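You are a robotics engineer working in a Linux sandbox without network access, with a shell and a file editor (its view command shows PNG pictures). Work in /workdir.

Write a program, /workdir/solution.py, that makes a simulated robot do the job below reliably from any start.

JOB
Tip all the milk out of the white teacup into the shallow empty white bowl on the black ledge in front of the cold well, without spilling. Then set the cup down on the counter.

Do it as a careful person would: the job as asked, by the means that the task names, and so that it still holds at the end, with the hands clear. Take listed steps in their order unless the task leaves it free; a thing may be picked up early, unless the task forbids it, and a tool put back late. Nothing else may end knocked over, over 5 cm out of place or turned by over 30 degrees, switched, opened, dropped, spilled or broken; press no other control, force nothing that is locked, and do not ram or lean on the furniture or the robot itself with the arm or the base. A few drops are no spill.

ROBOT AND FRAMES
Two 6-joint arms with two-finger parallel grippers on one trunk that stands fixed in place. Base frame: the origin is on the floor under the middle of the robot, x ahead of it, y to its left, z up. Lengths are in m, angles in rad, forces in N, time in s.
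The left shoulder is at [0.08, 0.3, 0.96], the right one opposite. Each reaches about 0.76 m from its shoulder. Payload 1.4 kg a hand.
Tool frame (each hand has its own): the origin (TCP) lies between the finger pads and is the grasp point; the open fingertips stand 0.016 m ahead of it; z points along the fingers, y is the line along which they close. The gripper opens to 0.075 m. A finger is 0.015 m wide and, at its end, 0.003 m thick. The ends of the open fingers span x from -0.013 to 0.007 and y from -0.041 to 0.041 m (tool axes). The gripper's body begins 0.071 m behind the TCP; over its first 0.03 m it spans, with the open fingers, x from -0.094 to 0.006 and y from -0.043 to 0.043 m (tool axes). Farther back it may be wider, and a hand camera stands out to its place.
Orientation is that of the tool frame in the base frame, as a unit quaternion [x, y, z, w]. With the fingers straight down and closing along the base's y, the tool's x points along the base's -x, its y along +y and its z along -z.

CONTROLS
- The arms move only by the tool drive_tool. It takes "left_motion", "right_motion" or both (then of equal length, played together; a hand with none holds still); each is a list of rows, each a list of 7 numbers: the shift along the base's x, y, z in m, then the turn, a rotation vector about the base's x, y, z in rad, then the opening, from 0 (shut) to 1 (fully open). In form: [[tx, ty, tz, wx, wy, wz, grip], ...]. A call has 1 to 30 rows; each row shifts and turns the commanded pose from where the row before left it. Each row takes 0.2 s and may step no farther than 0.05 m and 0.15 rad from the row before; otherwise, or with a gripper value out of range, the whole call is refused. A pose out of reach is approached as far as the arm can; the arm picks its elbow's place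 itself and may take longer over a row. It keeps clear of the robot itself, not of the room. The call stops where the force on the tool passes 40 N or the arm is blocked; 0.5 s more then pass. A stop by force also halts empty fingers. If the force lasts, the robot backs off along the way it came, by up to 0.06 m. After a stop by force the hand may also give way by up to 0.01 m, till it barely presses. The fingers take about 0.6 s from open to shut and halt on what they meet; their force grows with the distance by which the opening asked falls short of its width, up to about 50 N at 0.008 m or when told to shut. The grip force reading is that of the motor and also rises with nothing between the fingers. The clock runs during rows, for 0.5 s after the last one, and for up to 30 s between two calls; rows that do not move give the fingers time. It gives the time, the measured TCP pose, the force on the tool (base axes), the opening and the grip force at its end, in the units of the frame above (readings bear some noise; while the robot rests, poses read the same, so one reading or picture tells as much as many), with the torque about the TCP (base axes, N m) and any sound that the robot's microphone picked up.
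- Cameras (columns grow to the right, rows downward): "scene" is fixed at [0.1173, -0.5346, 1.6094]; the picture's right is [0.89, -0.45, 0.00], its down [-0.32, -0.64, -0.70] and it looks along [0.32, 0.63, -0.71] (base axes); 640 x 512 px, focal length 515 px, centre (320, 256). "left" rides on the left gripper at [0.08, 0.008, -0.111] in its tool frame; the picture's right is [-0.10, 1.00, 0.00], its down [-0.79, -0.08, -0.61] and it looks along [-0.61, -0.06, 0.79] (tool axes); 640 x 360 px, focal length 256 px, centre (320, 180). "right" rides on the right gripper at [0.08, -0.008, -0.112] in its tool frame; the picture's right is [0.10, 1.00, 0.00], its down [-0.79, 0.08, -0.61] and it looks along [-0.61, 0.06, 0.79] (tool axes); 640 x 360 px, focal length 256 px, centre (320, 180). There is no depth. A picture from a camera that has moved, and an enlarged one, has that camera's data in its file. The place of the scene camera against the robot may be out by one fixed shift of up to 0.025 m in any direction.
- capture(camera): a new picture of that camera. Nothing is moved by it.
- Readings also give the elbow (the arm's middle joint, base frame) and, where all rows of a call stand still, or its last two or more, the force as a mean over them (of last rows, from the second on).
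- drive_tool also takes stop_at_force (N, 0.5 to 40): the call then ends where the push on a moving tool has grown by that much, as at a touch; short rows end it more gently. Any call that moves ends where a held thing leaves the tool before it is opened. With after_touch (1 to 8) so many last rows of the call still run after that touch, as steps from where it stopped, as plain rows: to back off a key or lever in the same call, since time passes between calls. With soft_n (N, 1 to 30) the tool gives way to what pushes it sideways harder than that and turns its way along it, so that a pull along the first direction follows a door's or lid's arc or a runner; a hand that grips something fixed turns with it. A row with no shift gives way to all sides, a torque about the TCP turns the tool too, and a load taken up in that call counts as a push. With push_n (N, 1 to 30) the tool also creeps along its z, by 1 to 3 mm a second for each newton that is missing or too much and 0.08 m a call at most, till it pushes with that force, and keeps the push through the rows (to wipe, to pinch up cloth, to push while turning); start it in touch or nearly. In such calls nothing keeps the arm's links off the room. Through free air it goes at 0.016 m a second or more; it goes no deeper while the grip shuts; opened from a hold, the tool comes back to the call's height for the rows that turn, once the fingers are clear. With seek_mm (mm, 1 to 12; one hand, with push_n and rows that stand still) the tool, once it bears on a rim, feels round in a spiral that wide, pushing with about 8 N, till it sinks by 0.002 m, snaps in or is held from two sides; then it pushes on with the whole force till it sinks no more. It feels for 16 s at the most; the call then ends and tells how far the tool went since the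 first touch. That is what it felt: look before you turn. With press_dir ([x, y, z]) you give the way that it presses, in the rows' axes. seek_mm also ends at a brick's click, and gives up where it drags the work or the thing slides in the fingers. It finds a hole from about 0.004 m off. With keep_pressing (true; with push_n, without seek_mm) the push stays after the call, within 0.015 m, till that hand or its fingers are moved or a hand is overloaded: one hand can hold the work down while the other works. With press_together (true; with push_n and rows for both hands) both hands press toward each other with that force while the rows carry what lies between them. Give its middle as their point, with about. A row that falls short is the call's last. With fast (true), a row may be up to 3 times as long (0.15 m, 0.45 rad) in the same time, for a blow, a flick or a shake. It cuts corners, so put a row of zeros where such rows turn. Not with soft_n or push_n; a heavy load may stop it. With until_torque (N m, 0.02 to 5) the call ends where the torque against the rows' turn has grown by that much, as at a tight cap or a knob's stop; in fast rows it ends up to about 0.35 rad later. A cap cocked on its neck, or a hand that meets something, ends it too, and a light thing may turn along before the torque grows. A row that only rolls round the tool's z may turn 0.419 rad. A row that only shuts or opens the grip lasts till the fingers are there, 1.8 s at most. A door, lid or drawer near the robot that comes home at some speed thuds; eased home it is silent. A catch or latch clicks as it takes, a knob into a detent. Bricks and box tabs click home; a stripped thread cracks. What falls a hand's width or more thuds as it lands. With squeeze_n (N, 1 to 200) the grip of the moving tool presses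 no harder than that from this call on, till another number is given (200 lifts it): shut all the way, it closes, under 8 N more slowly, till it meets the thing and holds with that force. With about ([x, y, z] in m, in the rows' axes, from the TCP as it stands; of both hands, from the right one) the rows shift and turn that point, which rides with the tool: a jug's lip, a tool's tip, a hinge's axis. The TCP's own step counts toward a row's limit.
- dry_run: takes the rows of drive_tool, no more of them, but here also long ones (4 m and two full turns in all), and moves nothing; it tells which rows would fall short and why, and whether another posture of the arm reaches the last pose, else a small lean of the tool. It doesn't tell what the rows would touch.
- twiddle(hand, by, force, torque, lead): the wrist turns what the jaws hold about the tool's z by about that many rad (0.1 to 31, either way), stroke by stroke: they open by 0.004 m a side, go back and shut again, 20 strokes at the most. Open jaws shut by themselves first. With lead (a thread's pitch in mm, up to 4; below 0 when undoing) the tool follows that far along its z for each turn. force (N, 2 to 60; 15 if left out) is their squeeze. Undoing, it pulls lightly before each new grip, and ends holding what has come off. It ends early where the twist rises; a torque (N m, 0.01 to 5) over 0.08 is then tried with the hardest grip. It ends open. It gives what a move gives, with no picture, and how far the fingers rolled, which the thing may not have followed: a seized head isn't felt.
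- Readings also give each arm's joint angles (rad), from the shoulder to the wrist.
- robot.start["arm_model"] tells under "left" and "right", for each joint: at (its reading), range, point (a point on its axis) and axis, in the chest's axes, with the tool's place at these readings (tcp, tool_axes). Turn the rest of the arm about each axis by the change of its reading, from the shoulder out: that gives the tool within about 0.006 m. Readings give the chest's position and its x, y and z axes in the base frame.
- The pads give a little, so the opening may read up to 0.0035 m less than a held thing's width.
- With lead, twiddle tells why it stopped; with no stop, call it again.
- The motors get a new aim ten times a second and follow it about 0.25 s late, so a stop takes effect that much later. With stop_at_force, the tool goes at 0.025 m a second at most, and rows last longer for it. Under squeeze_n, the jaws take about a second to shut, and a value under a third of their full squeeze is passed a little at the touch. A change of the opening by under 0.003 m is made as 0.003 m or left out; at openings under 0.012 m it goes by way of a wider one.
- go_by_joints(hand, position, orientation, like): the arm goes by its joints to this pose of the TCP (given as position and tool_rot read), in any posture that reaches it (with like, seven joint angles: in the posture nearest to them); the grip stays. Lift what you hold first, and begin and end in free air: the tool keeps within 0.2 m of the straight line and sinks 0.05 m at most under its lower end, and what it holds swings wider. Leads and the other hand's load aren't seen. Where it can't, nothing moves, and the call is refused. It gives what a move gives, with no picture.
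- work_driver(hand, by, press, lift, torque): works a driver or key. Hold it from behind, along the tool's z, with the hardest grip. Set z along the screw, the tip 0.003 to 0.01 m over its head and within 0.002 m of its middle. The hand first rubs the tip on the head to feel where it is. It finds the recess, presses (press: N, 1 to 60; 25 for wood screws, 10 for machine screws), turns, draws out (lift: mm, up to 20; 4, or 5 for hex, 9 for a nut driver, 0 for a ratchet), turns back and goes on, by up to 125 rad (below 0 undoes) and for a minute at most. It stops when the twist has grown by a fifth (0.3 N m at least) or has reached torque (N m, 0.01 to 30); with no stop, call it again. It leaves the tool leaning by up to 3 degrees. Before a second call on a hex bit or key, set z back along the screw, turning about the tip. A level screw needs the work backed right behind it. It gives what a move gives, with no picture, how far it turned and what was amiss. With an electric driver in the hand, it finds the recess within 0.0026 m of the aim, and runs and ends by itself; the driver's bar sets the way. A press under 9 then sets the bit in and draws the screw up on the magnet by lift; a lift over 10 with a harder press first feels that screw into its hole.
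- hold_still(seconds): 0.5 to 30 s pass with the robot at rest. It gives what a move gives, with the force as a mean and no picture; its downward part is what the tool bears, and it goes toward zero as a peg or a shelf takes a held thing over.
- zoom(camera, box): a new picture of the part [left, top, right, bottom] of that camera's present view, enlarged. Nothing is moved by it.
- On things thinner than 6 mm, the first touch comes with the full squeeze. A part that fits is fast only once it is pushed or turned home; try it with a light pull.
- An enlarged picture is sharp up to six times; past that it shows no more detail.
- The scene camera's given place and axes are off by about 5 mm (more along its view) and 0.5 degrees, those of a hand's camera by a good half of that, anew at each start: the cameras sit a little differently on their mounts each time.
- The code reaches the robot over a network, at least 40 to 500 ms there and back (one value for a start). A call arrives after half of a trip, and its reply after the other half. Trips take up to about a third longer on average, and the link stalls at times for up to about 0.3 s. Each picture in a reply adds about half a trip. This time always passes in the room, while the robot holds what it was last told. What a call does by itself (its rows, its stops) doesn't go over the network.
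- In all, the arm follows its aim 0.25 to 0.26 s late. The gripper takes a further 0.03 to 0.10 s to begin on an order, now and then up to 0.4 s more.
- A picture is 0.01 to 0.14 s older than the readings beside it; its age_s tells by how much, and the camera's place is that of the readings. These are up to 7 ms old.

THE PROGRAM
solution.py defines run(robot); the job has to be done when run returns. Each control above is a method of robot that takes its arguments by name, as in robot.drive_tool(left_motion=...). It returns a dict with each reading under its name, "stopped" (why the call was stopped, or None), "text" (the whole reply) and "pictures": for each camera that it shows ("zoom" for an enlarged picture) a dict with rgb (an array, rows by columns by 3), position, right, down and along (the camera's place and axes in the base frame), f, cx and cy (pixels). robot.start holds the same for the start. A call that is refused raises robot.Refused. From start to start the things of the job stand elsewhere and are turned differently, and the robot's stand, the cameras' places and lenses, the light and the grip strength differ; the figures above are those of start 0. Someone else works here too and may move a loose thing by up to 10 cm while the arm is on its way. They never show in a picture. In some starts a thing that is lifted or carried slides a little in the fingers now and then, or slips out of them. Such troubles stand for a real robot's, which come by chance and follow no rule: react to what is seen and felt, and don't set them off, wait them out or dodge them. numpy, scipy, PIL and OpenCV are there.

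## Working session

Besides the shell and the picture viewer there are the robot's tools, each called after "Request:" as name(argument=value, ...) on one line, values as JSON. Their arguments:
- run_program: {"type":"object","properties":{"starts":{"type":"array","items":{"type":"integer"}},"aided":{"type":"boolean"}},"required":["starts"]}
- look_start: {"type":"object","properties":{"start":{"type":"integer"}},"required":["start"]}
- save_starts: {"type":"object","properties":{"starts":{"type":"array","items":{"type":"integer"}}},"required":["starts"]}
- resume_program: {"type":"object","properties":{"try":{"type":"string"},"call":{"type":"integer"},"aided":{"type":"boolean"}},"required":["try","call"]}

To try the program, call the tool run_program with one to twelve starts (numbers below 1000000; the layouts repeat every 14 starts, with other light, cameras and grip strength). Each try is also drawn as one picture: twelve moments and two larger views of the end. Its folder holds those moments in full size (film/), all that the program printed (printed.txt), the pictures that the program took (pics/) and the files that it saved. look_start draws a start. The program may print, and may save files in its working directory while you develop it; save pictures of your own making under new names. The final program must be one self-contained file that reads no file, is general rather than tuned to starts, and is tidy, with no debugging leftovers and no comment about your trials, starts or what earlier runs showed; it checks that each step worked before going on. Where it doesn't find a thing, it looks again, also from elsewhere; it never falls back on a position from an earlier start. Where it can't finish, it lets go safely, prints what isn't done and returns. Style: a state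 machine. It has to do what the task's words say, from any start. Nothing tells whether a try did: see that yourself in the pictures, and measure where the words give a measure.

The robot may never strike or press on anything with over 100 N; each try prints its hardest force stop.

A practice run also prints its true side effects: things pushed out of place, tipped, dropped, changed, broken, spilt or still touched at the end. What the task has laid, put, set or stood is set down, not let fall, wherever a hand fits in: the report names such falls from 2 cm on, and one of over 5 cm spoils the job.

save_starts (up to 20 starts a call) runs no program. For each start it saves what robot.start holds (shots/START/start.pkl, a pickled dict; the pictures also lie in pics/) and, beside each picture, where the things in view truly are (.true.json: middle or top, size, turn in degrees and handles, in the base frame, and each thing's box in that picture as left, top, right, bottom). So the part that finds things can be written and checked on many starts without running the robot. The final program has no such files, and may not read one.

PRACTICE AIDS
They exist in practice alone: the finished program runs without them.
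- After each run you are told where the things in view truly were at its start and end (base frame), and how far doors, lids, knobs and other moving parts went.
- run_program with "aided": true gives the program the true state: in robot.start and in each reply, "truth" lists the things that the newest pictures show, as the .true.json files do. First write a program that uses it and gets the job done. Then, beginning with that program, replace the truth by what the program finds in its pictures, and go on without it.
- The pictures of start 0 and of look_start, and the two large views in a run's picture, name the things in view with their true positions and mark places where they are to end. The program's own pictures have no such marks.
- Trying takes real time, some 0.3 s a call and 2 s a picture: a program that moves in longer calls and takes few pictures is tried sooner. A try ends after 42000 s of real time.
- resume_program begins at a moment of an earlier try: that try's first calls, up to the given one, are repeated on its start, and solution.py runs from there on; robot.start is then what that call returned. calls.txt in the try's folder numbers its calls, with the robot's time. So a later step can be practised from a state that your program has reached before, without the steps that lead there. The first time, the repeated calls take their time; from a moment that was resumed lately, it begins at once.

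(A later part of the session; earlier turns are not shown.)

View /tmp/m0.png

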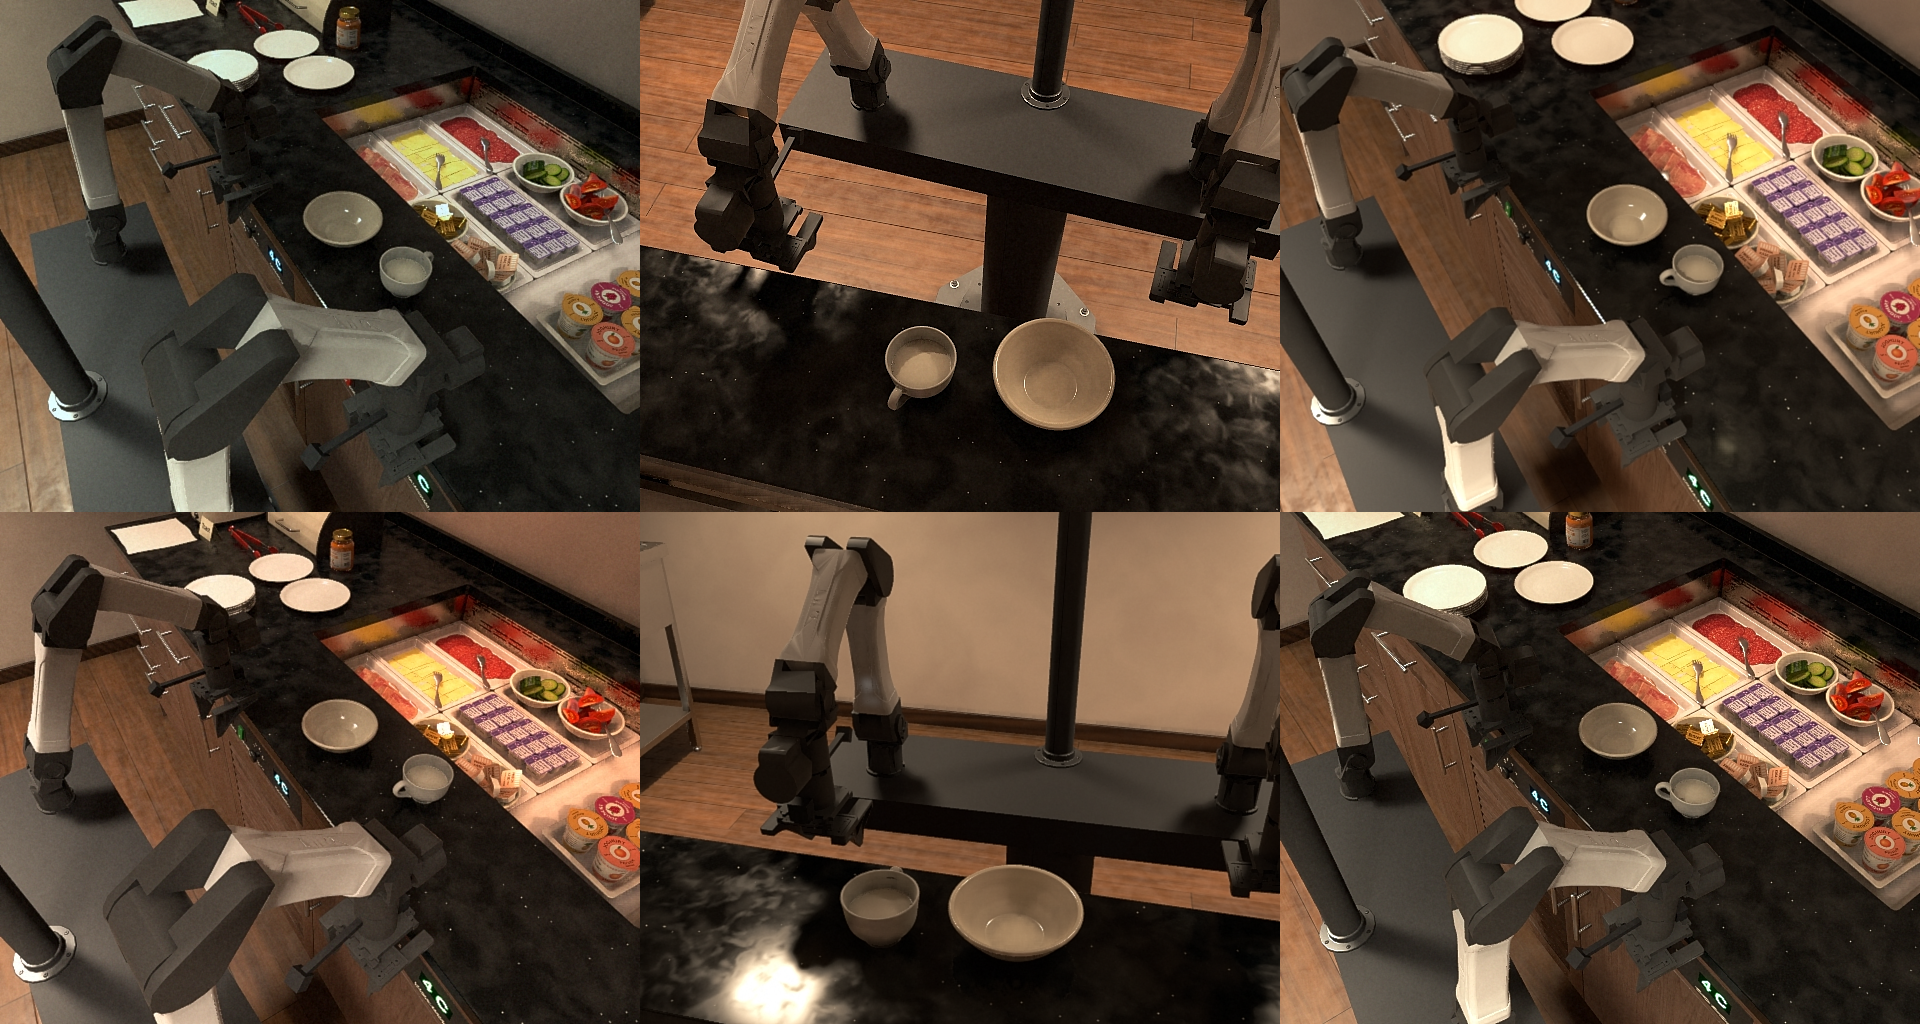

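View /tmp/m6.png

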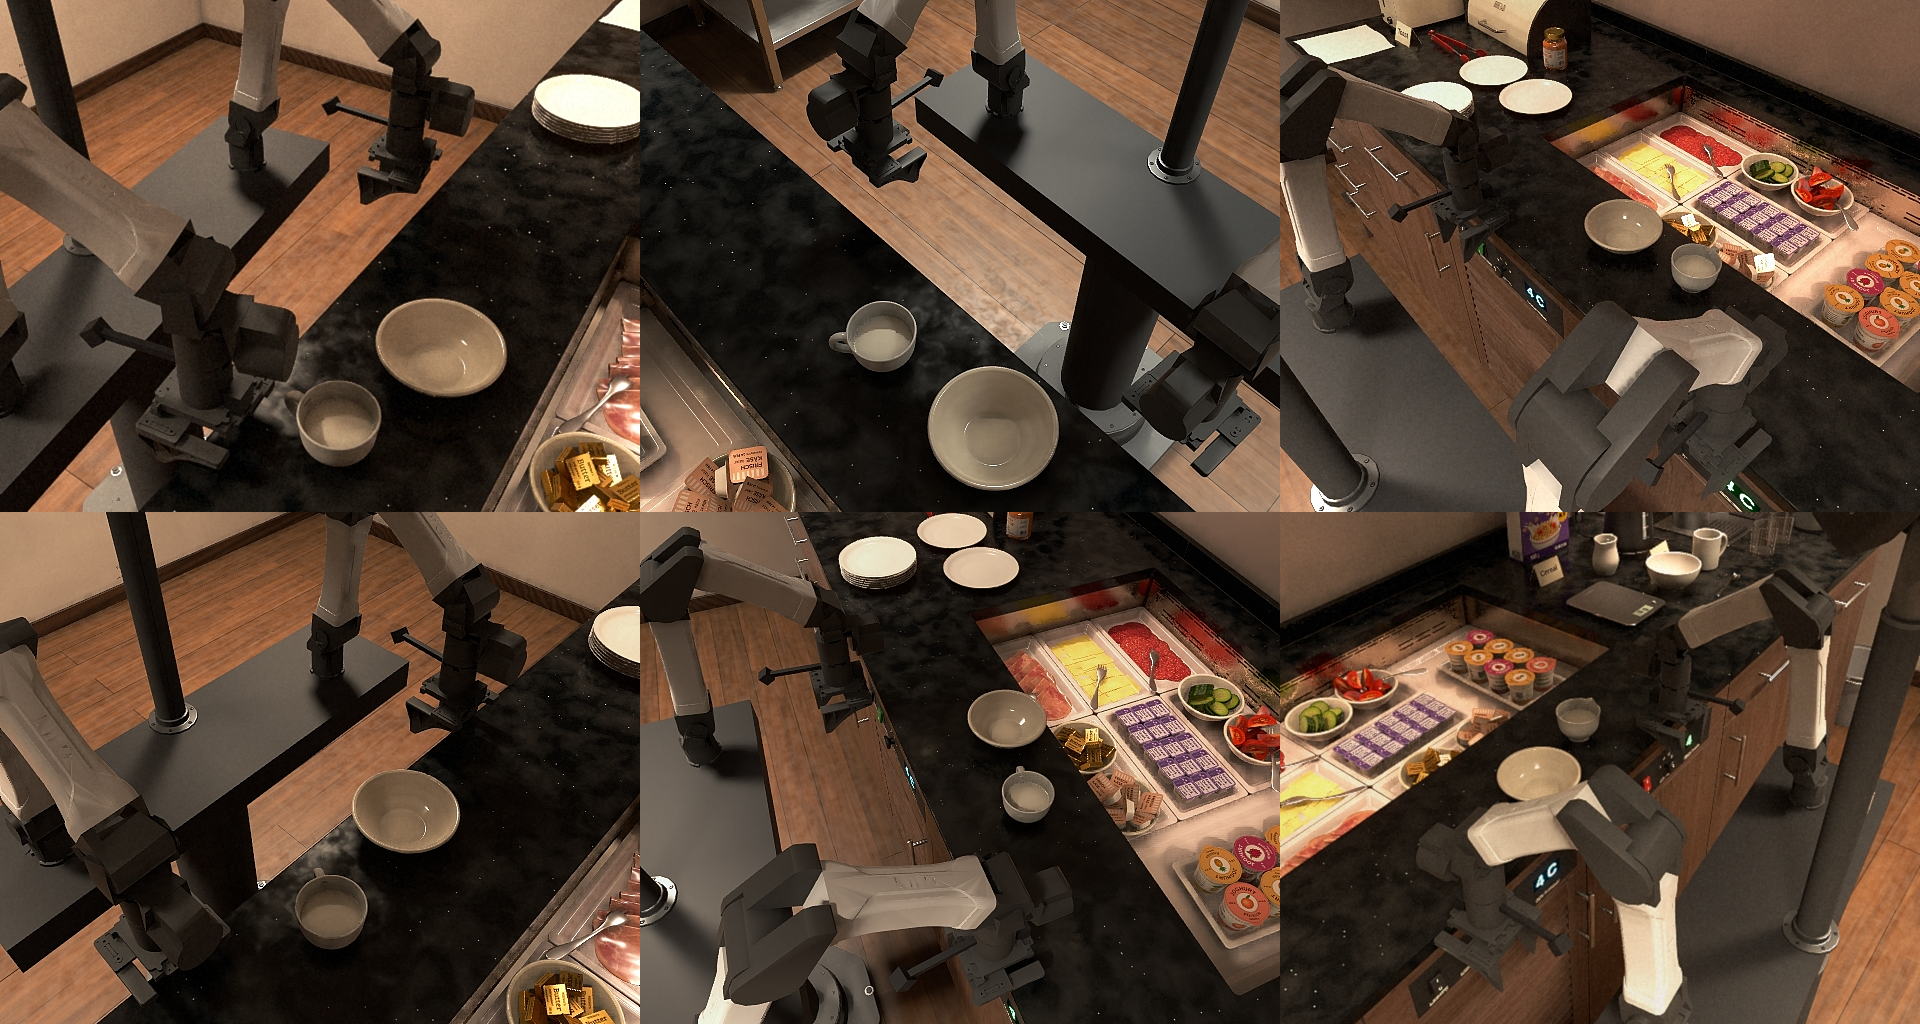

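```bash
cd /workdir; python3 -c "
import json
for s in range(20):
    d=json.load(open(f'shots/{s}/pics/000_scene.true.json'))['things']
    c=[t for t in d if t['name']=='teacup'][0]; b=[t for t in d if t['name']=='spare bowl'][0]
    k=[t for t in d if t['name']=='fridge thermostat'][0]
    print(s,c['centre'],c['yaw'],c['foot_top_z'],'bowl',b['centre'],'knob',k['pivot'],k['axis'])
"; python3 -c "
import numpy,scipy,cv2,PIL;print(numpy.__version__,scipy.__version__,cv2.__version__,PIL.__version__)
import matplotlib"
```

```text
0 [0.522, -0.066, 0.93] 11.0 [0.899, 0.961] bowl [0.482, 0.103, 0.924] knob [0.382, -0.211, 0.789] [1.0, 0.03, 0.0]
1 [0.581, -0.033, 0.925] -15.0 [0.894, 0.956] bowl [0.533, 0.131, 0.919] knob [0.474, -0.214, 0.784] [1.0, 0.07, 0.0]
2 [0.573, -0.124, 0.932] 164.0 [0.901, 0.963] bowl [0.548, 0.049, 0.926] knob [0.408, -0.297, 0.791] [1.0, -0.01, 0.0]
3 [0.597, -0.128, 0.924] 168.0 [0.893, 0.955] bowl [0.577, 0.079, 0.918] knob [0.42, -0.267, 0.783] [0.99, -0.11, 0.0]
4 [0.511, -0.155, 0.939] 179.0 [0.908, 0.97] bowl [0.496, -0.004, 0.933] knob [0.399, -0.308, 0.798] [1.0, -0.02, 0.0]
5 [0.556, -0.091, 0.929] 139.0 [0.898, 0.96] bowl [0.533, 0.109, 0.923] knob [0.418, -0.255, 0.788] [0.99, 0.11, 0.0]
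6 [0.47, -0.205, 0.934] 173.0 [0.903, 0.965] bowl [0.541, -0.052, 0.928] knob [0.344, -0.345, 0.793] [0.99, -0.12, 0.0]
7 [0.56, -0.025, 0.935] -37.0 [0.904, 0.966] bowl [0.527, 0.16, 0.929] knob [0.443, -0.204, 0.794] [1.0, 0.04, 0.0]
8 [0.588, -0.083, 0.922] 3.0 [0.891, 0.953] bowl [0.56, 0.084, 0.916] knob [0.387, -0.245, 0.781] [1.0, -0.01, 0.0]
9 [0.459, -0.131, 0.927] 149.0 [0.896, 0.958] bowl [0.434, 0.056, 0.921] knob [0.362, -0.304, 0.787] [1.0, -0.02, 0.0]
10 [0.596, -0.066, 0.932] 78.0 [0.901, 0.963] bowl [0.636, 0.107, 0.926] knob [0.456, -0.255, 0.791] [1.0, 0.03, 0.0]
11 [0.51, -0.208, 0.934] -84.0 [0.903, 0.965] bowl [0.477, -0.013, 0.928] knob [0.37, -0.329, 0.793] [1.0, -0.1, 0.0]
12 [0.522, -0.191, 0.938] 85.0 [0.907, 0.969] bowl [0.515, 0.027, 0.932] knob [0.386, -0.32, 0.798] [0.99, -0.11, 0.0]
13 [0.611, -0.084, 0.931] 2.0 [0.9, 0.962] bowl [0.596, 0.11, 0.925] knob [0.457, -0.226, 0.79] [1.0, 0.04, 0.0]
14 [0.522, -0.066, 0.93] 11.0 [0.899, 0.961] bowl [0.482, 0.103, 0.924] knob [0.382, -0.211, 0.789] [1.0, 0.03, 0.0]
15 [0.581, -0.033, 0.938] -15.0 [0.907, 0.969] bowl [0.533, 0.131, 0.932] knob [0.474, -0.214, 0.797] [1.0, 0.07, 0.0]
16 [0.573, -0.124, 0.924] 164.0 [0.893, 0.955] bowl [0.548, 0.049, 0.918] knob [0.408, -0.297, 0.783] [1.0, -0.01, 0.0]
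17 [0.597, -0.128, 0.923] 168.0 [0.892, 0.954] bowl [0.577, 0.079, 0.916] knob [0.42, -0.267, 0.782] [0.99, -0.11, 0.0]
18 [0.511, -0.155, 0.925] 179.0 [0.894, 0.956] bowl [0.496, -0.004, 0.919] knob [0.399, -0.308, 0.784] [1.0, -0.02, 0.0]
19 [0.556, -0.091, 0.928] 139.0 [0.897, 0.959] bowl [0.533, 0.109, 0.922] knob [0.418, -0.255, 0.787] [0.99, 0.11, 0.0]
2.3.5 1.16.1 4.12.0 12.3.0Traceback (most recent call last):
  File "<string>", line 3, in <module>
    import matplotlib
ModuleNotFoundError: No module named 'matplotlib'
```

```bash
cd /workdir; cat > solution.py <<'EOF'
import numpy as np, pickle
def run(robot):
    tr = robot.start["truth"]
    print(type(tr), str(tr)[:1500])
    things = tr if isinstance(tr, list) else tr.get("things", tr)
    cam = robot.start["pictures"]["scene"]
    out = {}
    for name, half in (("teacup", 0.08), ("spare bowl", 0.1)):
        t = [t for t in things if t["name"] == name][0]
        d = np.array(t["centre"]) - cam["position"]
        z = d @ cam["along"]
        u = cam["cx"] + cam["f"] * (d @ cam["right"]) / z
        v = cam["cy"] + cam["f"] * (d @ cam["down"]) / z
        r = cam["f"] * half / z
        rep = robot.zoom(camera="scene", box=[int(u - r), int(v - r), int(u + r), int(min(v + r, 511))])
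        print({k: (v if k != 'pictures' else {c: {a: (b if a != 'rgb' else b.shape) for a, b in p.items()} for c, p in v.items()}) for k, v in rep.items() if k != 'truth'})
        out[name] = rep
    pickle.dump(out, open("zooms.pkl", "wb"))
EOF
```

```text
(no output)
```

Request:
run_program(starts=[0,2,4,7,11,12], aided=true)

```text
start 0: the program ran to its end; ended at 1 s after 2 calls; force stops 0; side effects: none; picture: runs/002_start0/film.png
truly, at the start (base frame, m): teacup middle [0.522, -0.066, 0.93], turned 11.0 degrees; spare bowl middle [0.482, 0.103, 0.924], turned 119.0 degrees; cold well thermostat middle [0.355, 0.309, 0.789], turned to -25.0 degrees (shut -75.0, open 75.0); cooling switch middle [0.36, 0.394, 0.792], turned to 10.0 degrees (shut -10.0, open 10.0); fridge thermostat middle [0.37, -0.211, 0.789], turned to -25.0 degrees (shut -75.0, open 75.0); canopy light switch middle [0.358, 0.469, 0.792], turned to 10.0 degrees (shut -10.0, open 10.0); fridge switch middle [0.375, -0.126, 0.792], turned to 10.0 degrees (shut -10.0, open 10.0); butter portion middle [0.726, 0.173, 0.813], turned 111.0 degrees
truly, at the end (base frame, m): teacup middle [0.522, -0.066, 0.93], turned 11.0 degrees; spare bowl middle [0.482, 0.103, 0.924], turned 119.0 degrees; cold well thermostat middle [0.355, 0.309, 0.789], turned to -25.0 degrees (shut -75.0, open 75.0); cooling switch middle [0.36, 0.394, 0.792], turned to 10.0 degrees (shut -10.0, open 10.0); fridge thermostat middle [0.37, -0.211, 0.789], turned to -25.0 degrees (shut -75.0, open 75.0); canopy light switch middle [0.358, 0.469, 0.792], turned to 10.0 degrees (shut -10.0, open 10.0); fridge switch middle [0.375, -0.126, 0.792], turned to 10.0 degrees (shut -10.0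, open 10.0); butter portion middle [0.726, 0.173, 0.813], turned 111.0 degrees
truly, parts that move: cold well thermostat turns from -75 (shut) to 75 (open) degrees: -25 at the start, -25 to -25 on the way, -25 at the end; cooling switch turns from -10 (shut) to 10 (open) degrees: 10 at the start, 10 to 10 on the way, 10 at the end; fridge thermostat turns from -75 (shut) to 75 (open) degrees: -25 at the start, -25 to -25 on the way, -25 at the end; canopy light switch turns from -10 (shut) to 10 (open) degrees: 10 at the start, 10 to 10 on the way, 10 at the end; fridge switch turns from -10 (shut) to 10 (open) degrees: 10 at the start, 10 to 10 on the way, 10 at the end
<class 'list'> [{'name': 'teacup', 'centre': [0.522, -0.066, 0.93], 'size': [0.112, 0.086, 0.062], 'yaw': 11.0, 'tilt': 0, 'foot_top_z': [0.899, 0.961], 'handles': [[0.573, -0.056, 0.94]]}, {'name': 'spare bowl', 'centre': [0.482, 0.103, 0.924], 'size': [0.147, 0.145, 0.05], 'yaw': 119.0, 'tilt': 0, 'foot_top_z': [0.899, 0.949]}, {'name': 'cold well thermostat', 'centre': [0.355, 0.309, 0.789], 'handles': [[0.352, 0.309, 0.789]], 'moves': 'turns', 'axis': [1.0, 0.03, 0.0], 'pivot': [0.368, 0.309, 0.789], 'now': -25.0, 'shut_open': [-75.0, 75.0]}, {'name': 'cooling switch', 'centre': [0.36, 0.394, 0.792], 'moves': 'turns', 'axis': [-0.03, 1.0, 0.0], 'pivot': [0.363, 0.394, 0.791], 'now': 10.0, 'shut_open': [-10.0, 10.0]}, {'name': 'fridge thermostat', 'centre': [0.37, -0.211, 0.789], 'handles': [[0.366, -0.211, 0.789]], 'moves': 'turns', 'axis': [1.0, 0.03, 0.0], 'pivot': [0.382, -0.211, 0.789], 'now': -25.0, 'shut_open': [-75.0, 75.0]}, {'name': 'canopy light switch', 'centre': [0.358, 0.469, 0.792], 'moves': 'turns', 'axis': [-0.03, 1.0, 0.0], 'pivot': [0.361, 0.469, 0.791], 'now': 10.0, 'shut_open':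 [-10.0, 10.0]}, {'name': 'fridge switch', 'centre': [0.375, -0.126, 0.792], 'moves': 'turns', 'axis': [-0.03, 1.0, 0.0], 'pivot': [0.378, -0.126, 0.791], 'now': 10.0, 'shut_open': [-10.0, 10.0]}, {'name': 'butter portion', 'centre': [0.726, 0.173, 0.813], 'size': [0.038, 0.029, 0.01], 'yaw': 111.0, 'tilt': 28, 'foot_top_z': [0.797, 0.828]}]
{'stopped': None, 'text': '5.63 times; it has an f, cx and cy of its own', '5.63 times; it has an f, cx and cy of its own': '', 'pictures': {'zoom': {'position': array([ 0.1173, -0.5346,  1.6094]), 'right': array([ 0.8922, -0.4517,  0.    ]), 'down': array([-0.3216, -0.6352, -0.7022]), 'along': array([ 0.3172,  0.6265, -0.712 ]), 'f': 2900.0, 'cx': -155.4, 'cy': 101.3, 'age_s': 0.041, 'rgb': (512, 640, 3)}}}
{'stopped': None, 'text': '4.97 times; it has an f, cx and cy of its own', '4.97 times; it has an f, cx and cy of its own': '', 'pictures': {'zoom': {'position': array([ 0.1173, -0.5346,  1.6094]), 'right': array([ 0.8922, -0.4517,  0.    ]), 'down': array([-0.3216, -0.6352, -0.7022]), 'along': array([ 0.3172,  0.6265, -0.712 ]), 'f': 2562.1, 'cx': 228.0, 'cy': 362.9, 'age_s': 0.044, 'rgb': (512, 640, 3)}}}

start 2: the program ran to its end; ended at 0 s after 2 calls; force stops 0; side effects: none; picture: runs/002_start2/film.png
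truly, at the start (base frame, m): teacup middle [0.573, -0.124, 0.932], turned 164.0 degrees; spare bowl middle [0.548, 0.049, 0.926], turned -127.0 degrees; fridge thermostat middle [0.395, -0.297, 0.791], turned to -25.0 degrees (shut -75.0, open 75.0); cooling switch middle [0.41, 0.308, 0.794], turned to 10.0 degrees (shut -10.0, open 10.0); cold well thermostat middle [0.401, 0.223, 0.791], turned to -25.0 degrees (shut -75.0, open 75.0)
truly, at the end (base frame, m): teacup middle [0.573, -0.124, 0.932], turned 164.0 degrees; spare bowl middle [0.548, 0.049, 0.926], turned -127.0 degrees; fridge thermostat middle [0.395, -0.297, 0.791], turned to -25.0 degrees (shut -75.0, open 75.0); cooling switch middle [0.41, 0.308, 0.794], turned to 10.0 degrees (shut -10.0, open 10.0); cold well thermostat middle [0.401, 0.223, 0.791], turned to -25.0 degrees (shut -75.0, open 75.0)
truly, parts that move: fridge thermostat turns from -75 (shut) to 75 (open) degrees: -25 at the start, -25 to -25 on the way, -25 at the end; cooling switch turns from -10 (shut) to 10 (open) degrees: 10 at the start, 10 to 10 on the way, 10 at the end; cold well thermostat turns from -75 (shut) to 75 (open) degrees: -25 at the start, -25 to -25 on the way, -25 at the end
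<class 'list'> [{'name': 'teacup', 'centre': [0.573, -0.124, 0.932], 'size': [0.112, 0.086, 0.062], 'yaw': 164.0, 'tilt': 0, 'foot_top_z': [0.901, 0.963], 'handles': [[0.522, -0.11, 0.942]]}, {'name': 'spare bowl', 'centre': [0.548, 0.049, 0.926], 'size': [0.147, 0.145, 0.05], 'yaw': -127.0, 'tilt': 0, 'foot_top_z': [0.901, 0.951]}, {'name': 'fridge thermostat', 'centre': [0.395, -0.297, 0.791], 'handles': [[0.392, -0.297, 0.791]], 'moves': 'turns', 'axis': [1.0, -0.01, 0.0], 'pivot': [0.408, -0.297, 0.791], 'now': -25.0, 'shut_open': [-75.0, 75.0]}, {'name': 'cooling switch', 'centre': [0.41, 0.308, 0.794], 'moves': 'turns', 'axis': [0.01, 1.0, 0.0], 'pivot': [0.413, 0.308, 0.793], 'now': 10.0, 'shut_open': [-10.0, 10.0]}, {'name': 'cold well thermostat', 'centre': [0.401, 0.223, 0.791], 'handles': [[0.398, 0.223, 0.791]], 'moves': 'turns', 'axis': [1.0, -0.01, 0.0], 'pivot': [0.414, 0.223, 0.791], 'now': -25.0, 'shut_open': [-75.0, 75.0]}]
{'stopped': None, 'text': '5.75 times; it has an f, cx and cy of its own', '5.75 times; it has an f, cx and cy of its own': '', 'pictures': {'zoom': {'position': array([ 0.0388, -0.7004,  1.9348]), 'right': array([ 0.8573, -0.5149,  0.    ]), 'down': array([-0.3962, -0.6597, -0.6386]), 'along': array([ 0.3288,  0.5474, -0.7695]), 'f': 4046.3, 'cx': -194.9, 'cy': 103.6, 'age_s': 0.084, 'rgb': (512, 640, 3)}}}
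{'stopped': None, 'text': '4.97 times; it has an f, cx and cy of its own', '4.97 times; it has an f, cx and cy of its own': '', 'pictures': {'zoom': {'position': array([ 0.0388, -0.7004,  1.9348]), 'right': array([ 0.8573, -0.5149,  0.    ]), 'down': array([-0.3962, -0.6597, -0.6386]), 'along': array([ 0.3288,  0.5474, -0.7695]), 'f': 3496.3, 'cx': 190.8, 'cy': 392.7, 'age_s': 0.068, 'rgb': (512, 640, 3)}}}

start 4: the program ran to its end; ended at 1 s after 2 calls; force stops 0; side effects: none; picture: runs/002_start4/film.png
truly, at the start (base frame, m): teacup middle [0.511, -0.155, 0.939], turned 179.0 degrees; spare bowl middle [0.496, -0.004, 0.933], turned -110.0 degrees; fridge thermostat middle [0.387, -0.307, 0.798], turned to -25.0 degrees (shut -75.0, open 75.0); cooling switch middle [0.405, 0.297, 0.801], turned to 10.0 degrees (shut -10.0, open 10.0); fridge switch middle [0.395, -0.223, 0.801], turned to 10.0 degrees (shut -10.0, open 10.0); canopy light switch middle [0.406, 0.372, 0.801], turned to 10.0 degrees (shut -10.0, open 10.0)
truly, at the end (base frame, m): teacup middle [0.511, -0.155, 0.939], turned 179.0 degrees; spare bowl middle [0.496, -0.004, 0.933], turned -110.0 degrees; fridge thermostat middle [0.387, -0.307, 0.798], turned to -25.0 degrees (shut -75.0, open 75.0); cooling switch middle [0.405, 0.297, 0.801], turned to 10.0 degrees (shut -10.0, open 10.0); fridge switch middle [0.395, -0.223, 0.801], turned to 10.0 degrees (shut -10.0, open 10.0); canopy light switch middle [0.406, 0.372, 0.801], turned to 10.0 degrees (shut -10.0, open 10.0)
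truly, parts that move: fridge thermostat turns from -75 (shut) to 75 (open) degrees: -25 at the start, -25 to -25 on the way, -25 at the end; cooling switch turns from -10 (shut) to 10 (open) degrees: 10 at the start, 10 to 10 on the way, 10 at the end; fridge switch turns from -10 (shut) to 10 (open) degrees: 10 at the start, 10 to 10 on the way, 10 at the end; canopy light switch turns from -10 (shut) to 10 (open) degrees: 10 at the start, 10 to 10 on the way, 10 at the end
<class 'list'> [{'name': 'teacup', 'centre': [0.511, -0.155, 0.939], 'size': [0.112, 0.086, 0.062], 'yaw': 179.0, 'tilt': 0, 'foot_top_z': [0.908, 0.97], 'handles': [[0.458, -0.154, 0.949]]}, {'name': 'spare bowl', 'centre': [0.496, -0.004, 0.933], 'size': [0.147, 0.145, 0.05], 'yaw': -110.0, 'tilt': 0, 'foot_top_z': [0.908, 0.958]}, {'name': 'fridge thermostat', 'centre': [0.387, -0.307, 0.798], 'handles': [[0.383, -0.307, 0.798]], 'moves': 'turns', 'axis': [1.0, -0.02, 0.0], 'pivot': [0.399, -0.308, 0.798], 'now': -25.0, 'shut_open': [-75.0, 75.0]}, {'name': 'cooling switch', 'centre': [0.405, 0.297, 0.801], 'moves': 'turns', 'axis': [0.02, 1.0, 0.0], 'pivot': [0.408, 0.297, 0.8], 'now': 10.0, 'shut_open': [-10.0, 10.0]}, {'name': 'fridge switch', 'centre': [0.395, -0.223, 0.801], 'moves': 'turns', 'axis': [0.02, 1.0, 0.0], 'pivot': [0.399, -0.223, 0.8], 'now': 10.0, 'shut_open': [-10.0, 10.0]}, {'name': 'canopy light switch', 'centre': [0.406, 0.372, 0.801], 'moves': 'turns', 'axis': [0.02, 1.0, 0.0], 'pivot': [0.41, 0.372, 0.8], 'now': 10.0, 'shut_open': [-10.0, 10.0]}]
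{'stopped': None, 'text': '3.76 times; it has an f, cx and cy of its own', '3.76 times; it has an f, cx and cy of its own': '', 'pictures': {'zoom': {'position': array([1.1184, 0.0709, 1.4931]), 'right': array([-0.2067,  0.9784,  0.    ]), 'down': array([ 0.4837,  0.1022, -0.8692]), 'along': array([-0.8505, -0.1797, -0.4944]), 'f': 2647.9, 'cx': 626.8, 'cy': -267.3, 'age_s': 0.074, 'rgb': (512, 640, 3)}}}
{'stopped': None, 'text': '2.99 times; it has an f, cx and cy of its own', '2.99 times; it has an f, cx and cy of its own': '', 'pictures': {'zoom': {'position': array([1.1184, 0.0709, 1.4931]), 'right': array([-0.2067,  0.9784,  0.    ]), 'down': array([ 0.4837,  0.1022, -0.8692]), 'along': array([-0.8505, -0.1797, -0.4944]), 'f': 2105.9, 'cx': 179.3, 'cy': -200.6, 'age_s': 0.087, 'rgb': (512, 640, 3)}}}

start 7: the program ran to its end; ended at 1 s after 2 calls; force stops 0; side effects: none; picture: runs/002_start7/film.png
truly, at the start (base frame, m): teacup middle [0.56, -0.025, 0.935], turned -37.0 degrees; spare bowl middle [0.527, 0.16, 0.929], turned -170.0 degrees; cold well thermostat middle [0.411, 0.315, 0.794], turned to -25.0 degrees (shut -75.0, open 75.0); fridge thermostat middle [0.431, -0.205, 0.794], turned to -25.0 degrees (shut -75.0, open 75.0); canopy light switch middle [0.413, 0.475, 0.797], turned to 10.0 degrees (shut -10.0, open 10.0); fridge switch middle [0.435, -0.119, 0.797], turned to 10.0 degrees (shut -10.0, open 10.0)
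truly, at the end (base frame, m): teacup middle [0.56, -0.025, 0.935], turned -37.0 degrees; spare bowl middle [0.527, 0.16, 0.929], turned -170.0 degrees; cold well thermostat middle [0.411, 0.315, 0.794], turned to -25.0 degrees (shut -75.0, open 75.0); fridge thermostat middle [0.431, -0.205, 0.794], turned to -25.0 degrees (shut -75.0, open 75.0); canopy light switch middle [0.413, 0.475, 0.797], turned to 10.0 degrees (shut -10.0, open 10.0); fridge switch middle [0.435, -0.119, 0.797], turned to 10.0 degrees (shut -10.0, open 10.0)
truly, parts that move: cold well thermostat turns from -75 (shut) to 75 (open) degrees: -25 at the start, -25 to -25 on the way, -25 at the end; fridge thermostat turns from -75 (shut) to 75 (open) degrees: -25 at the start, -25 to -25 on the way, -25 at the end; canopy light switch turns from -10 (shut) to 10 (open) degrees: 10 at the start, 10 to 10 on the way, 10 at the end; fridge switch turns from -10 (shut) to 10 (open) degrees: 10 at the start, 10 to 10 on the way, 10 at the end
<class 'list'> [{'name': 'teacup', 'centre': [0.56, -0.025, 0.935], 'size': [0.112, 0.086, 0.062], 'yaw': -37.0, 'tilt': 0, 'foot_top_z': [0.904, 0.966], 'handles': [[0.601, -0.057, 0.945]]}, {'name': 'spare bowl', 'centre': [0.527, 0.16, 0.929], 'size': [0.147, 0.145, 0.05], 'yaw': -170.0, 'tilt': 0, 'foot_top_z': [0.904, 0.954]}, {'name': 'cold well thermostat', 'centre': [0.411, 0.315, 0.794], 'handles': [[0.408, 0.315, 0.794]], 'moves': 'turns', 'axis': [1.0, 0.04, 0.0], 'pivot': [0.424, 0.315, 0.794], 'now': -25.0, 'shut_open': [-75.0, 75.0]}, {'name': 'fridge thermostat', 'centre': [0.431, -0.205, 0.794], 'handles': [[0.427, -0.205, 0.794]], 'moves': 'turns', 'axis': [1.0, 0.04, 0.0], 'pivot': [0.443, -0.204, 0.794], 'now': -25.0, 'shut_open': [-75.0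, 75.0]}, {'name': 'canopy light switch', 'centre': [0.413, 0.475, 0.797], 'moves': 'turns', 'axis': [-0.04, 1.0, 0.0], 'pivot': [0.416, 0.475, 0.796], 'now': 10.0, 'shut_open': [-10.0, 10.0]}, {'name': 'fridge switch', 'centre': [0.435, -0.119, 0.797], 'moves': 'turns', 'axis': [-0.04, 1.0, 0.0], 'pivot': [0.438, -0.119, 0.796], 'now': 10.0, 'shut_open': [-10.0, 10.0]}]
{'stopped': None, 'text': '4.20 times; it has an f, cx and cy of its own', '4.20 times; it has an f, cx and cy of its own': '', 'pictures': {'zoom': {'position': array([0.7699, 0.4014, 1.7427]), 'right': array([-0.7431,  0.6692,  0.    ]), 'down': array([ 0.5343,  0.5934, -0.602 ]), 'along': array([-0.4028, -0.4473, -0.7985]), 'f': 2951.8, 'cx': 737.6, 'cy': -130.1, 'age_s': 0.034, 'rgb': (512, 640, 3)}}}
{'stopped': None, 'text': '3.22 times; it has an f, cx and cy of its own', '3.22 times; it has an f, cx and cy of its own': '', 'pictures': {'zoom': {'position': array([0.7699, 0.4014, 1.7427]), 'right': array([-0.7431,  0.6692,  0.    ]), 'down': array([ 0.5343,  0.5934, -0.602 ]), 'along': array([-0.4028, -0.4473, -0.7985]), 'f': 2264.9, 'cx': 271.7, 'cy': -309.1, 'age_s': 0.043, 'rgb': (512, 640, 3)}}}

start 11: the program ran to its end; ended at 1 s after 2 calls; force stops 0; side effects: none; picture: runs/002_start11/film.png
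truly, at the start (base frame, m): teacup middle [0.51, -0.208, 0.934], turned -84.0 degrees; spare bowl middle [0.477, -0.013, 0.928], turned -66.0 degrees; fridge thermostat middle [0.358, -0.327, 0.793], turned to -25.0 degrees (shut -75.0, open 75.0); fridge switch middle [0.373, -0.243, 0.796], turned to 10.0 degrees (shut -10.0, open 10.0); cooling switch middle [0.425, 0.274, 0.796], turned to 10.0 degrees (shut -10.0, open 10.0); canopy light switch middle [0.432, 0.349, 0.796], turned to 10.0 degrees (shut -10.0, open 10.0); foil lid middle [0.736, -0.217, 0.831], its own corners [[0.724, -0.231, 0.853], [0.752, -0.196, 0.848], [0.749, -0.203, 0.809], [0.722, -0.237, 0.816]], 21% lying open; foil lid middle [0.73, -0.177, 0.835], its own corners [[0.706, -0.175, 0.82], [0.72, -0.193, 0.859], [0.755, -0.178, 0.85], [0.74, -0.161, 0.812]], 64% lying open
truly, at the end (base frame, m): teacup middle [0.51, -0.208, 0.934], turned -84.0 degrees; spare bowl middle [0.477, -0.013, 0.928], turned -66.0 degrees; fridge thermostat middle [0.358, -0.327, 0.793], turned to -25.0 degrees (shut -75.0, open 75.0); fridge switch middle [0.373, -0.243, 0.796], turned to 10.0 degrees (shut -10.0, open 10.0); cooling switch middle [0.425, 0.274, 0.796], turned to 10.0 degrees (shut -10.0, open 10.0); canopy light switch middle [0.432, 0.349, 0.796], turned to 10.0 degrees (shut -10.0, open 10.0); foil lid middle [0.736, -0.217, 0.831], its own corners [[0.724, -0.231, 0.853], [0.752, -0.196, 0.848], [0.749, -0.203, 0.809], [0.722, -0.237, 0.816]], 21% lying open; foil lid middle [0.73, -0.177, 0.835], its own corners [[0.706, -0.175, 0.82], [0.72, -0.193, 0.859], [0.755, -0.178, 0.85], [0.74, -0.161, 0.812]], 64% lying open
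truly, parts that move: fridge thermostat turns from -75 (shut) to 75 (open) degrees: -25 at the start, -25 to -25 on the way, -25 at the end; fridge switch turns from -10 (shut) to 10 (open) degrees: 10 at the start, 10 to 10 on the way, 10 at the end; cooling switch turns from -10 (shut) to 10 (open) degrees: 10 at the start, 10 to 10 on the way, 10 at the end; canopy light switch turns from -10 (shut) to 10 (open) degrees: 10 at the start, 10 to 10 on the way, 10 at the end
<class 'list'> [{'name': 'teacup', 'centre': [0.51, -0.208, 0.934], 'size': [0.112, 0.086, 0.062], 'yaw': -84.0, 'tilt': 0, 'foot_top_z': [0.903, 0.965], 'handles': [[0.516, -0.26, 0.944]]}, {'name': 'spare bowl', 'centre': [0.477, -0.013, 0.928], 'size': [0.147, 0.145, 0.05], 'yaw': -66.0, 'tilt': 0, 'foot_top_z': [0.903, 0.953]}, {'name': 'fridge thermostat', 'centre': [0.358, -0.327, 0.793], 'handles': [[0.355, -0.327, 0.793]], 'moves': 'turns', 'axis': [1.0, -0.1, 0.0], 'pivot': [0.37, -0.329, 0.793], 'now': -25.0, 'shut_open': [-75.0, 75.0]}, {'name': 'fridge switch', 'centre': [0.373, -0.243, 0.796], 'moves': 'turns', 'axis': [0.1, 1.0, 0.0], 'pivot': [0.377, -0.244, 0.795], 'now': 10.0, 'shut_open': [-10.0, 10.0]}, {'name': 'cooling switch', 'centre': [0.425, 0.274, 0.796], 'moves': 'turns', 'axis': [0.1, 1.0, 0.0], 'pivot': [0.428, 0.274, 0.795], 'now': 10.0, 'shut_open': [-10.0, 10.0]}, {'name': 'canopy light switch', 'centre': [0.432, 0.349, 0.796], 'moves': 'turns', 'axis': [0.1, 1.0, 0.0], 'pivot': [0.436, 0.348, 0.795], 'now': 10.0, 'shut_open': [-10.0, 10.0]}, {'name': 'foil lid', 'centre': [0.736, -0.217, 0.831], 'corners': [[0.752, -0.196, 0.848], [0.752, -0.196, 0.848], [0.721, -0.237, 0.824], [0.722, -0.238, 0.818]], 'top_z': 0.854, 'own_corners': [[0.724, -0.231, 0.853], [0.752,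 -0.196, 0.848], [0.749, -0.203, 0.809], [0.722, -0.237, 0.816]], 'lies_open': 0.21}, {'name': 'foil lid', 'centre': [0.73, -0.177, 0.835], 'corners': [[0.755, -0.178, 0.85], [0.741, -0.162, 0.814]
{'stopped': None, 'text': '6.56 times; it has an f, cx and cy of its own', '6.56 times; it has an f, cx and cy of its own': '', 'pictures': {'zoom': {'position': array([-0.1155,  0.7643,  1.7841]), 'right': array([-0.8618, -0.5073,  0.    ]), 'down': array([-0.3269,  0.5553, -0.7647]), 'along': array([ 0.3879, -0.659 , -0.6444]), 'f': 4616.9, 'cx': 471.0, 'cy': 564.5, 'age_s': 0.039, 'rgb': (512, 640, 3)}}}
{'stopped': None, 'text': '4.70 times; it has an f, cx and cy of its own', '4.70 times; it has an f, cx and cy of its own': '', 'pictures': {'zoom': {'position': array([-0.1155,  0.7643,  1.7841]), 'right': array([-0.8618, -0.5073,  0.    ]), 'down': array([-0.3269,  0.5553, -0.7647]), 'along': array([ 0.3879, -0.659 , -0.6444]), 'f': 3303.8, 'cx': 618.3, 'cy': 183.2, 'age_s': 0.039, 'rgb': (512, 640, 3)}}}

start 12: the program ran to its end; ended at 0 s after 2 calls; force stops 0; side effects: none; picture: runs/002_start12/film.png
truly, at the start (base frame, m): teacup middle [0.522, -0.191, 0.938], turned 85.0 degrees; spare bowl middle [0.515, 0.027, 0.932], turned 142.0 degrees; fridge thermostat middle [0.373, -0.319, 0.798], turned to -25.0 degrees (shut -75.0, open 75.0); fridge switch middle [0.39, -0.235, 0.8], turned to 10.0 degrees (shut -10.0, open 10.0); cooling switch middle [0.448, 0.282, 0.8], turned to 10.0 degrees (shut -10.0, open 10.0); canopy light switch middle [0.457, 0.356, 0.8], turned to 10.0 degrees (shut -10.0, open 10.0); cold well thermostat middle [0.431, 0.198, 0.798], turned to -25.0 degrees (shut -75.0, open 75.0); foil lid middle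 [0.723, -0.213, 0.835], its own corners [[0.695, -0.214, 0.837], [0.729, -0.242, 0.844], [0.752, -0.212, 0.833], [0.717, -0.186, 0.827]], 100% lying open; cream cheese portion middle [0.723, -0.215, 0.827], turned -37.0 degrees
truly, at the end (base frame, m): teacup middle [0.522, -0.191, 0.938], turned 85.0 degrees; spare bowl middle [0.515, 0.027, 0.932], turned 142.0 degrees; fridge thermostat middle [0.373, -0.319, 0.798], turned to -25.0 degrees (shut -75.0, open 75.0); fridge switch middle [0.39, -0.235, 0.8], turned to 10.0 degrees (shut -10.0, open 10.0); cooling switch middle [0.448, 0.282, 0.8], turned to 10.0 degrees (shut -10.0, open 10.0); canopy light switch middle [0.457, 0.356, 0.8], turned to 10.0 degrees (shut -10.0, open 10.0); cold well thermostat middle [0.431, 0.198, 0.798], turned to -25.0 degrees (shut -75.0, open 75.0); foil lid middle [0.723, -0.213, 0.835], its own corners [[0.695, -0.214, 0.837], [0.729, -0.242, 0.844], [0.752, -0.212, 0.833], [0.717, -0.186, 0.827]], 100% lying open; cream cheese portion middle [0.723, -0.215, 0.827], turned -37.0 degrees
truly, parts that move: fridge thermostat turns from -75 (shut) to 75 (open) degrees: -25 at the start, -25 to -25 on the way, -25 at the end; fridge switch turns from -10 (shut) to 10 (open) degrees: 10 at the start, 10 to 10 on the way, 10 at the end; cooling switch turns from -10 (shut) to 10 (open) degrees: 10 at the start, 10 to 10 on the way, 10 at the end; canopy light switch turns from -10 (shut) to 10 (open) degrees: 10 at the start, 10 to 10 on the way, 10 at the end; cold well thermostat turns from -75 (shut) to 75 (open) degrees: -25 at the start, -25 to -25 on the way, -25 at the end
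<class 'list'> [{'name': 'teacup', 'centre': [0.522, -0.191, 0.938], 'size': [0.112, 0.086, 0.062], 'yaw': 85.0, 'tilt': 0, 'foot_top_z': [0.907, 0.969], 'handles': [[0.527, -0.138, 0.948]]}, {'name': 'spare bowl', 'centre': [0.515, 0.027, 0.932], 'size': [0.147, 0.145, 0.05], 'yaw': 142.0, 'tilt': 0, 'foot_top_z': [0.907, 0.957]}, {'name': 'fridge thermostat', 'centre': [0.373, -0.319, 0.798], 'handles': [[0.37, -0.318, 0.798]], 'moves': 'turns', 'axis': [0.99, -0.11, 0.0], 'pivot': [0.386, -0.32, 0.798], 'now': -25.0, 'shut_open': [-75.0, 75.0]}, {'name': 'fridge switch', 'centre': [0.39, -0.235, 0.8], 'moves': 'turns', 'axis': [0.11, 0.99, 0.0], 'pivot': [0.393, -0.235, 0.8], 'now': 10.0, 'shut_open': [-10.0, 10.0]}, {'name': 'cooling switch', 'centre': [0.448, 0.282, 0.8], 'moves': 'turns', 'axis': [0.11, 0.99, 0.0], 'pivot': [0.452, 0.281, 0.8], 'now': 10.0, 'shut_open': [-10.0, 10.0]}, {'name': 'canopy light switch', 'centre': [0.457, 0.356, 0.8], 'moves': 'turns', 'axis': [0.11, 0.99, 0.0], 'pivot': [0.46, 0.356, 0.8], 'now': 10.0, 'shut_open': [-10.0, 10.0]}, {'name': 'cold well thermostat', 'centre': [0.431, 0.198, 0.798], 'handles': [[0.428, 0.198, 0.798]], 'moves': 'turns', 'axis': [0.99, -0.11, 0.0], 'pivot': [0.444, 0.197, 0.798], 'now': -25.0, 'shut_open': [-75.0, 75.0]}, {'name': 'foil lid', 'centre': [0.723, -0.213, 0.835], 'corners': [[0.752, -0.212, 0.833], [0.717, -0.186, 0.827], [0.695, -0.214, 0.837], [0.729, -0.242, 0.844]], 'top_z': 0.844, 'own_corners': [[0.695, -0.2
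{'stopped': None, 'text': '3.97 times; it has an f, cx and cy of its own', '3.97 times; it has an f, cx and cy of its own': '', 'pictures': {'zoom': {'position': array([ 0.2881, -0.4648,  1.7669]), 'right': array([ 0.9573, -0.289 ,  0.    ]), 'down': array([-0.2385, -0.7903, -0.5644]), 'along': array([ 0.1631,  0.5403, -0.8255]), 'f': 2791.6, 'cx': -142.4, 'cy': -369.1, 'age_s': 0.022, 'rgb': (512, 640, 3)}}}
{'stopped': None, 'text': '3.61 times; it has an f, cx and cy of its own', '3.61 times; it has an f, cx and cy of its own': '', 'pictures': {'zoom': {'position': array([ 0.2881, -0.4648,  1.7669]), 'right': array([ 0.9573, -0.289 ,  0.    ]), 'down': array([-0.2385, -0.7903, -0.5644]), 'along': array([ 0.1631,  0.5403, -0.8255]), 'f': 2536.0, 'cx': 128.9, 'cy': 183.9, 'age_s': 0.018, 'rgb': (512, 640, 3)}}}
```

View /tmp/m12.png

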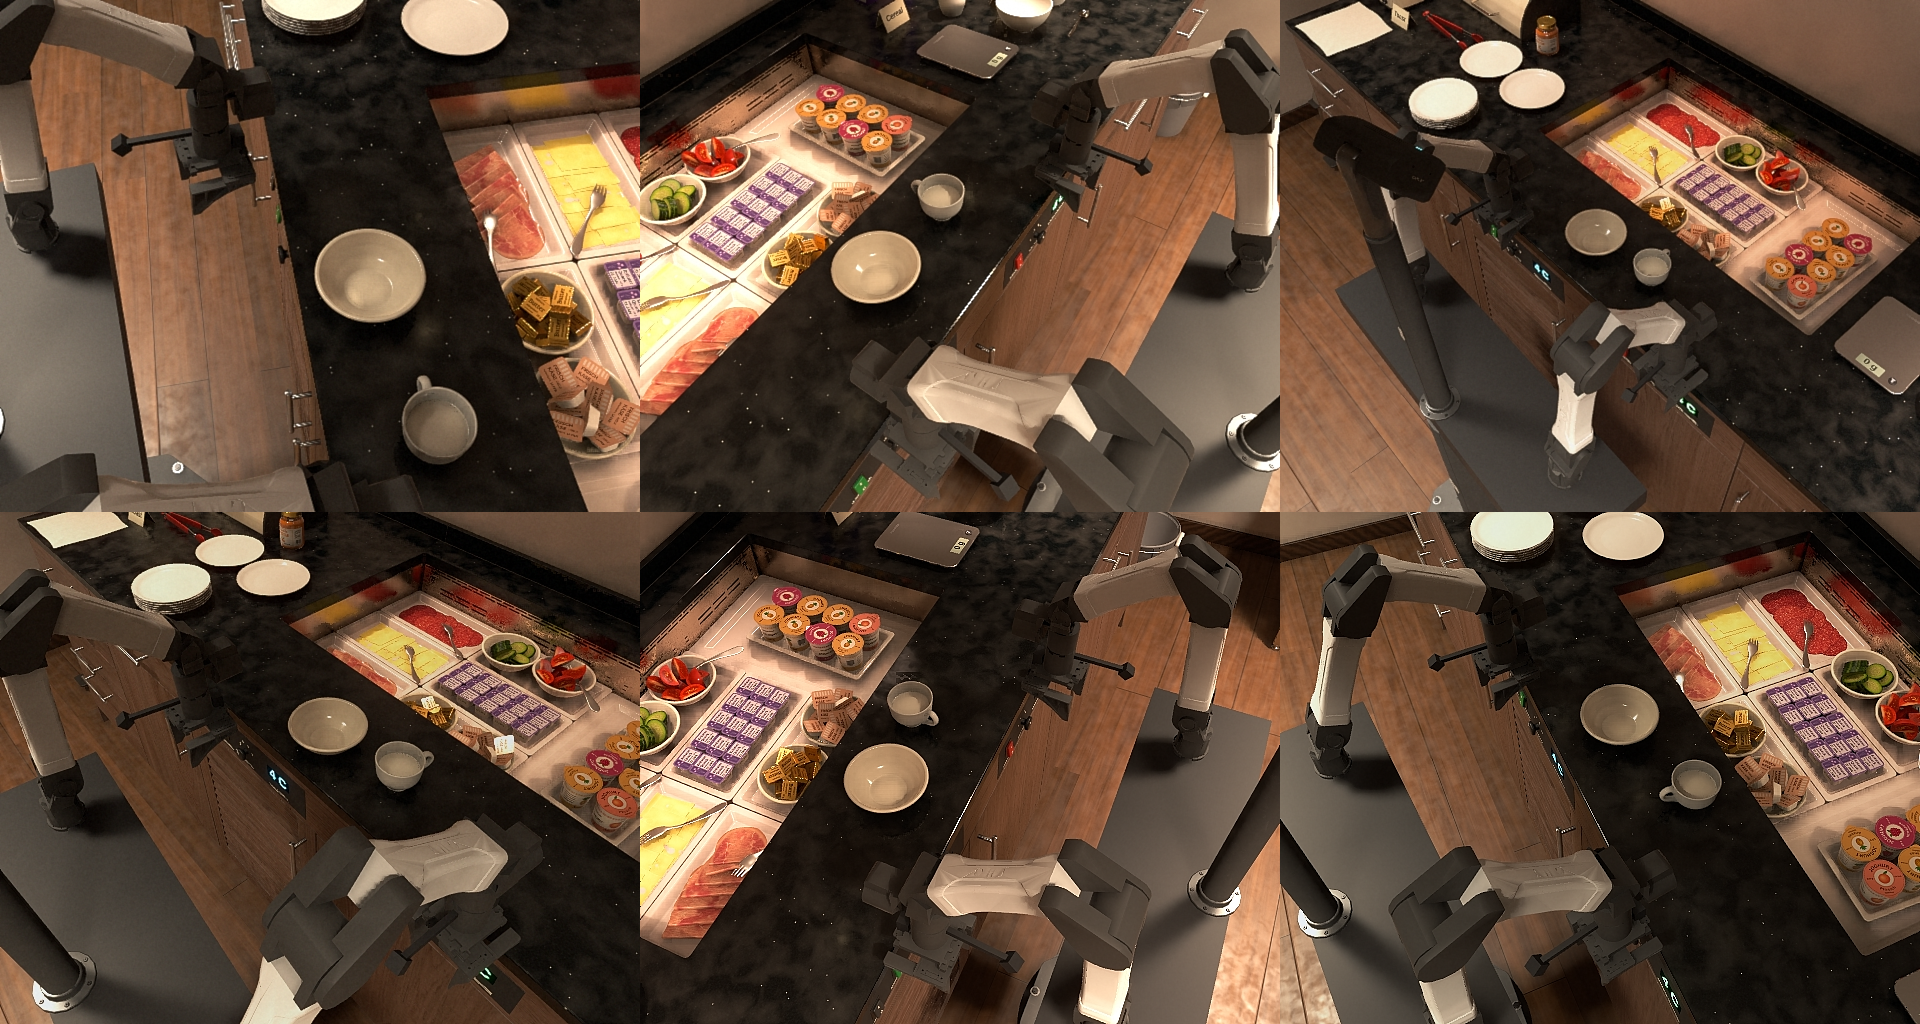

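```bash
cd /workdir; ls runs/002_start0 runs/002_start0/*/; python3 -c "
from PIL import Image
import pickle
W=Image.new('RGB',(1920,1024))
for i,s in enumerate([0,2,4,7,11,12]):
    d=pickle.load(open(f'runs/002_start{s}/zooms.pkl','rb'))
    W.paste(Image.fromarray(d['teacup']['pictures']['zoom']['rgb']),((i%3)*640,(i//3)*512))
W.save('/tmp/z.png')
"
```

```text
runs/002_start0:
calls.txt
film
film.png
pics
printed.txt
solution.py
zooms.pkl

runs/002_start0/film/:
00_0s.png
01_0s.png
02_0s.png
03_0s.png
04_0s.png
05_0s.png
06_1s.png
07_1s.png
08_1s.png
09_1s.png
10_1s.png
11_1s.png

runs/002_start0/pics/:
000_left.json
000_left.png
000_right.json
000_right.png
000_scene.json
000_scene.png
001_zoom.json
001_zoom.png
002_zoom.json
002_zoom.png
```

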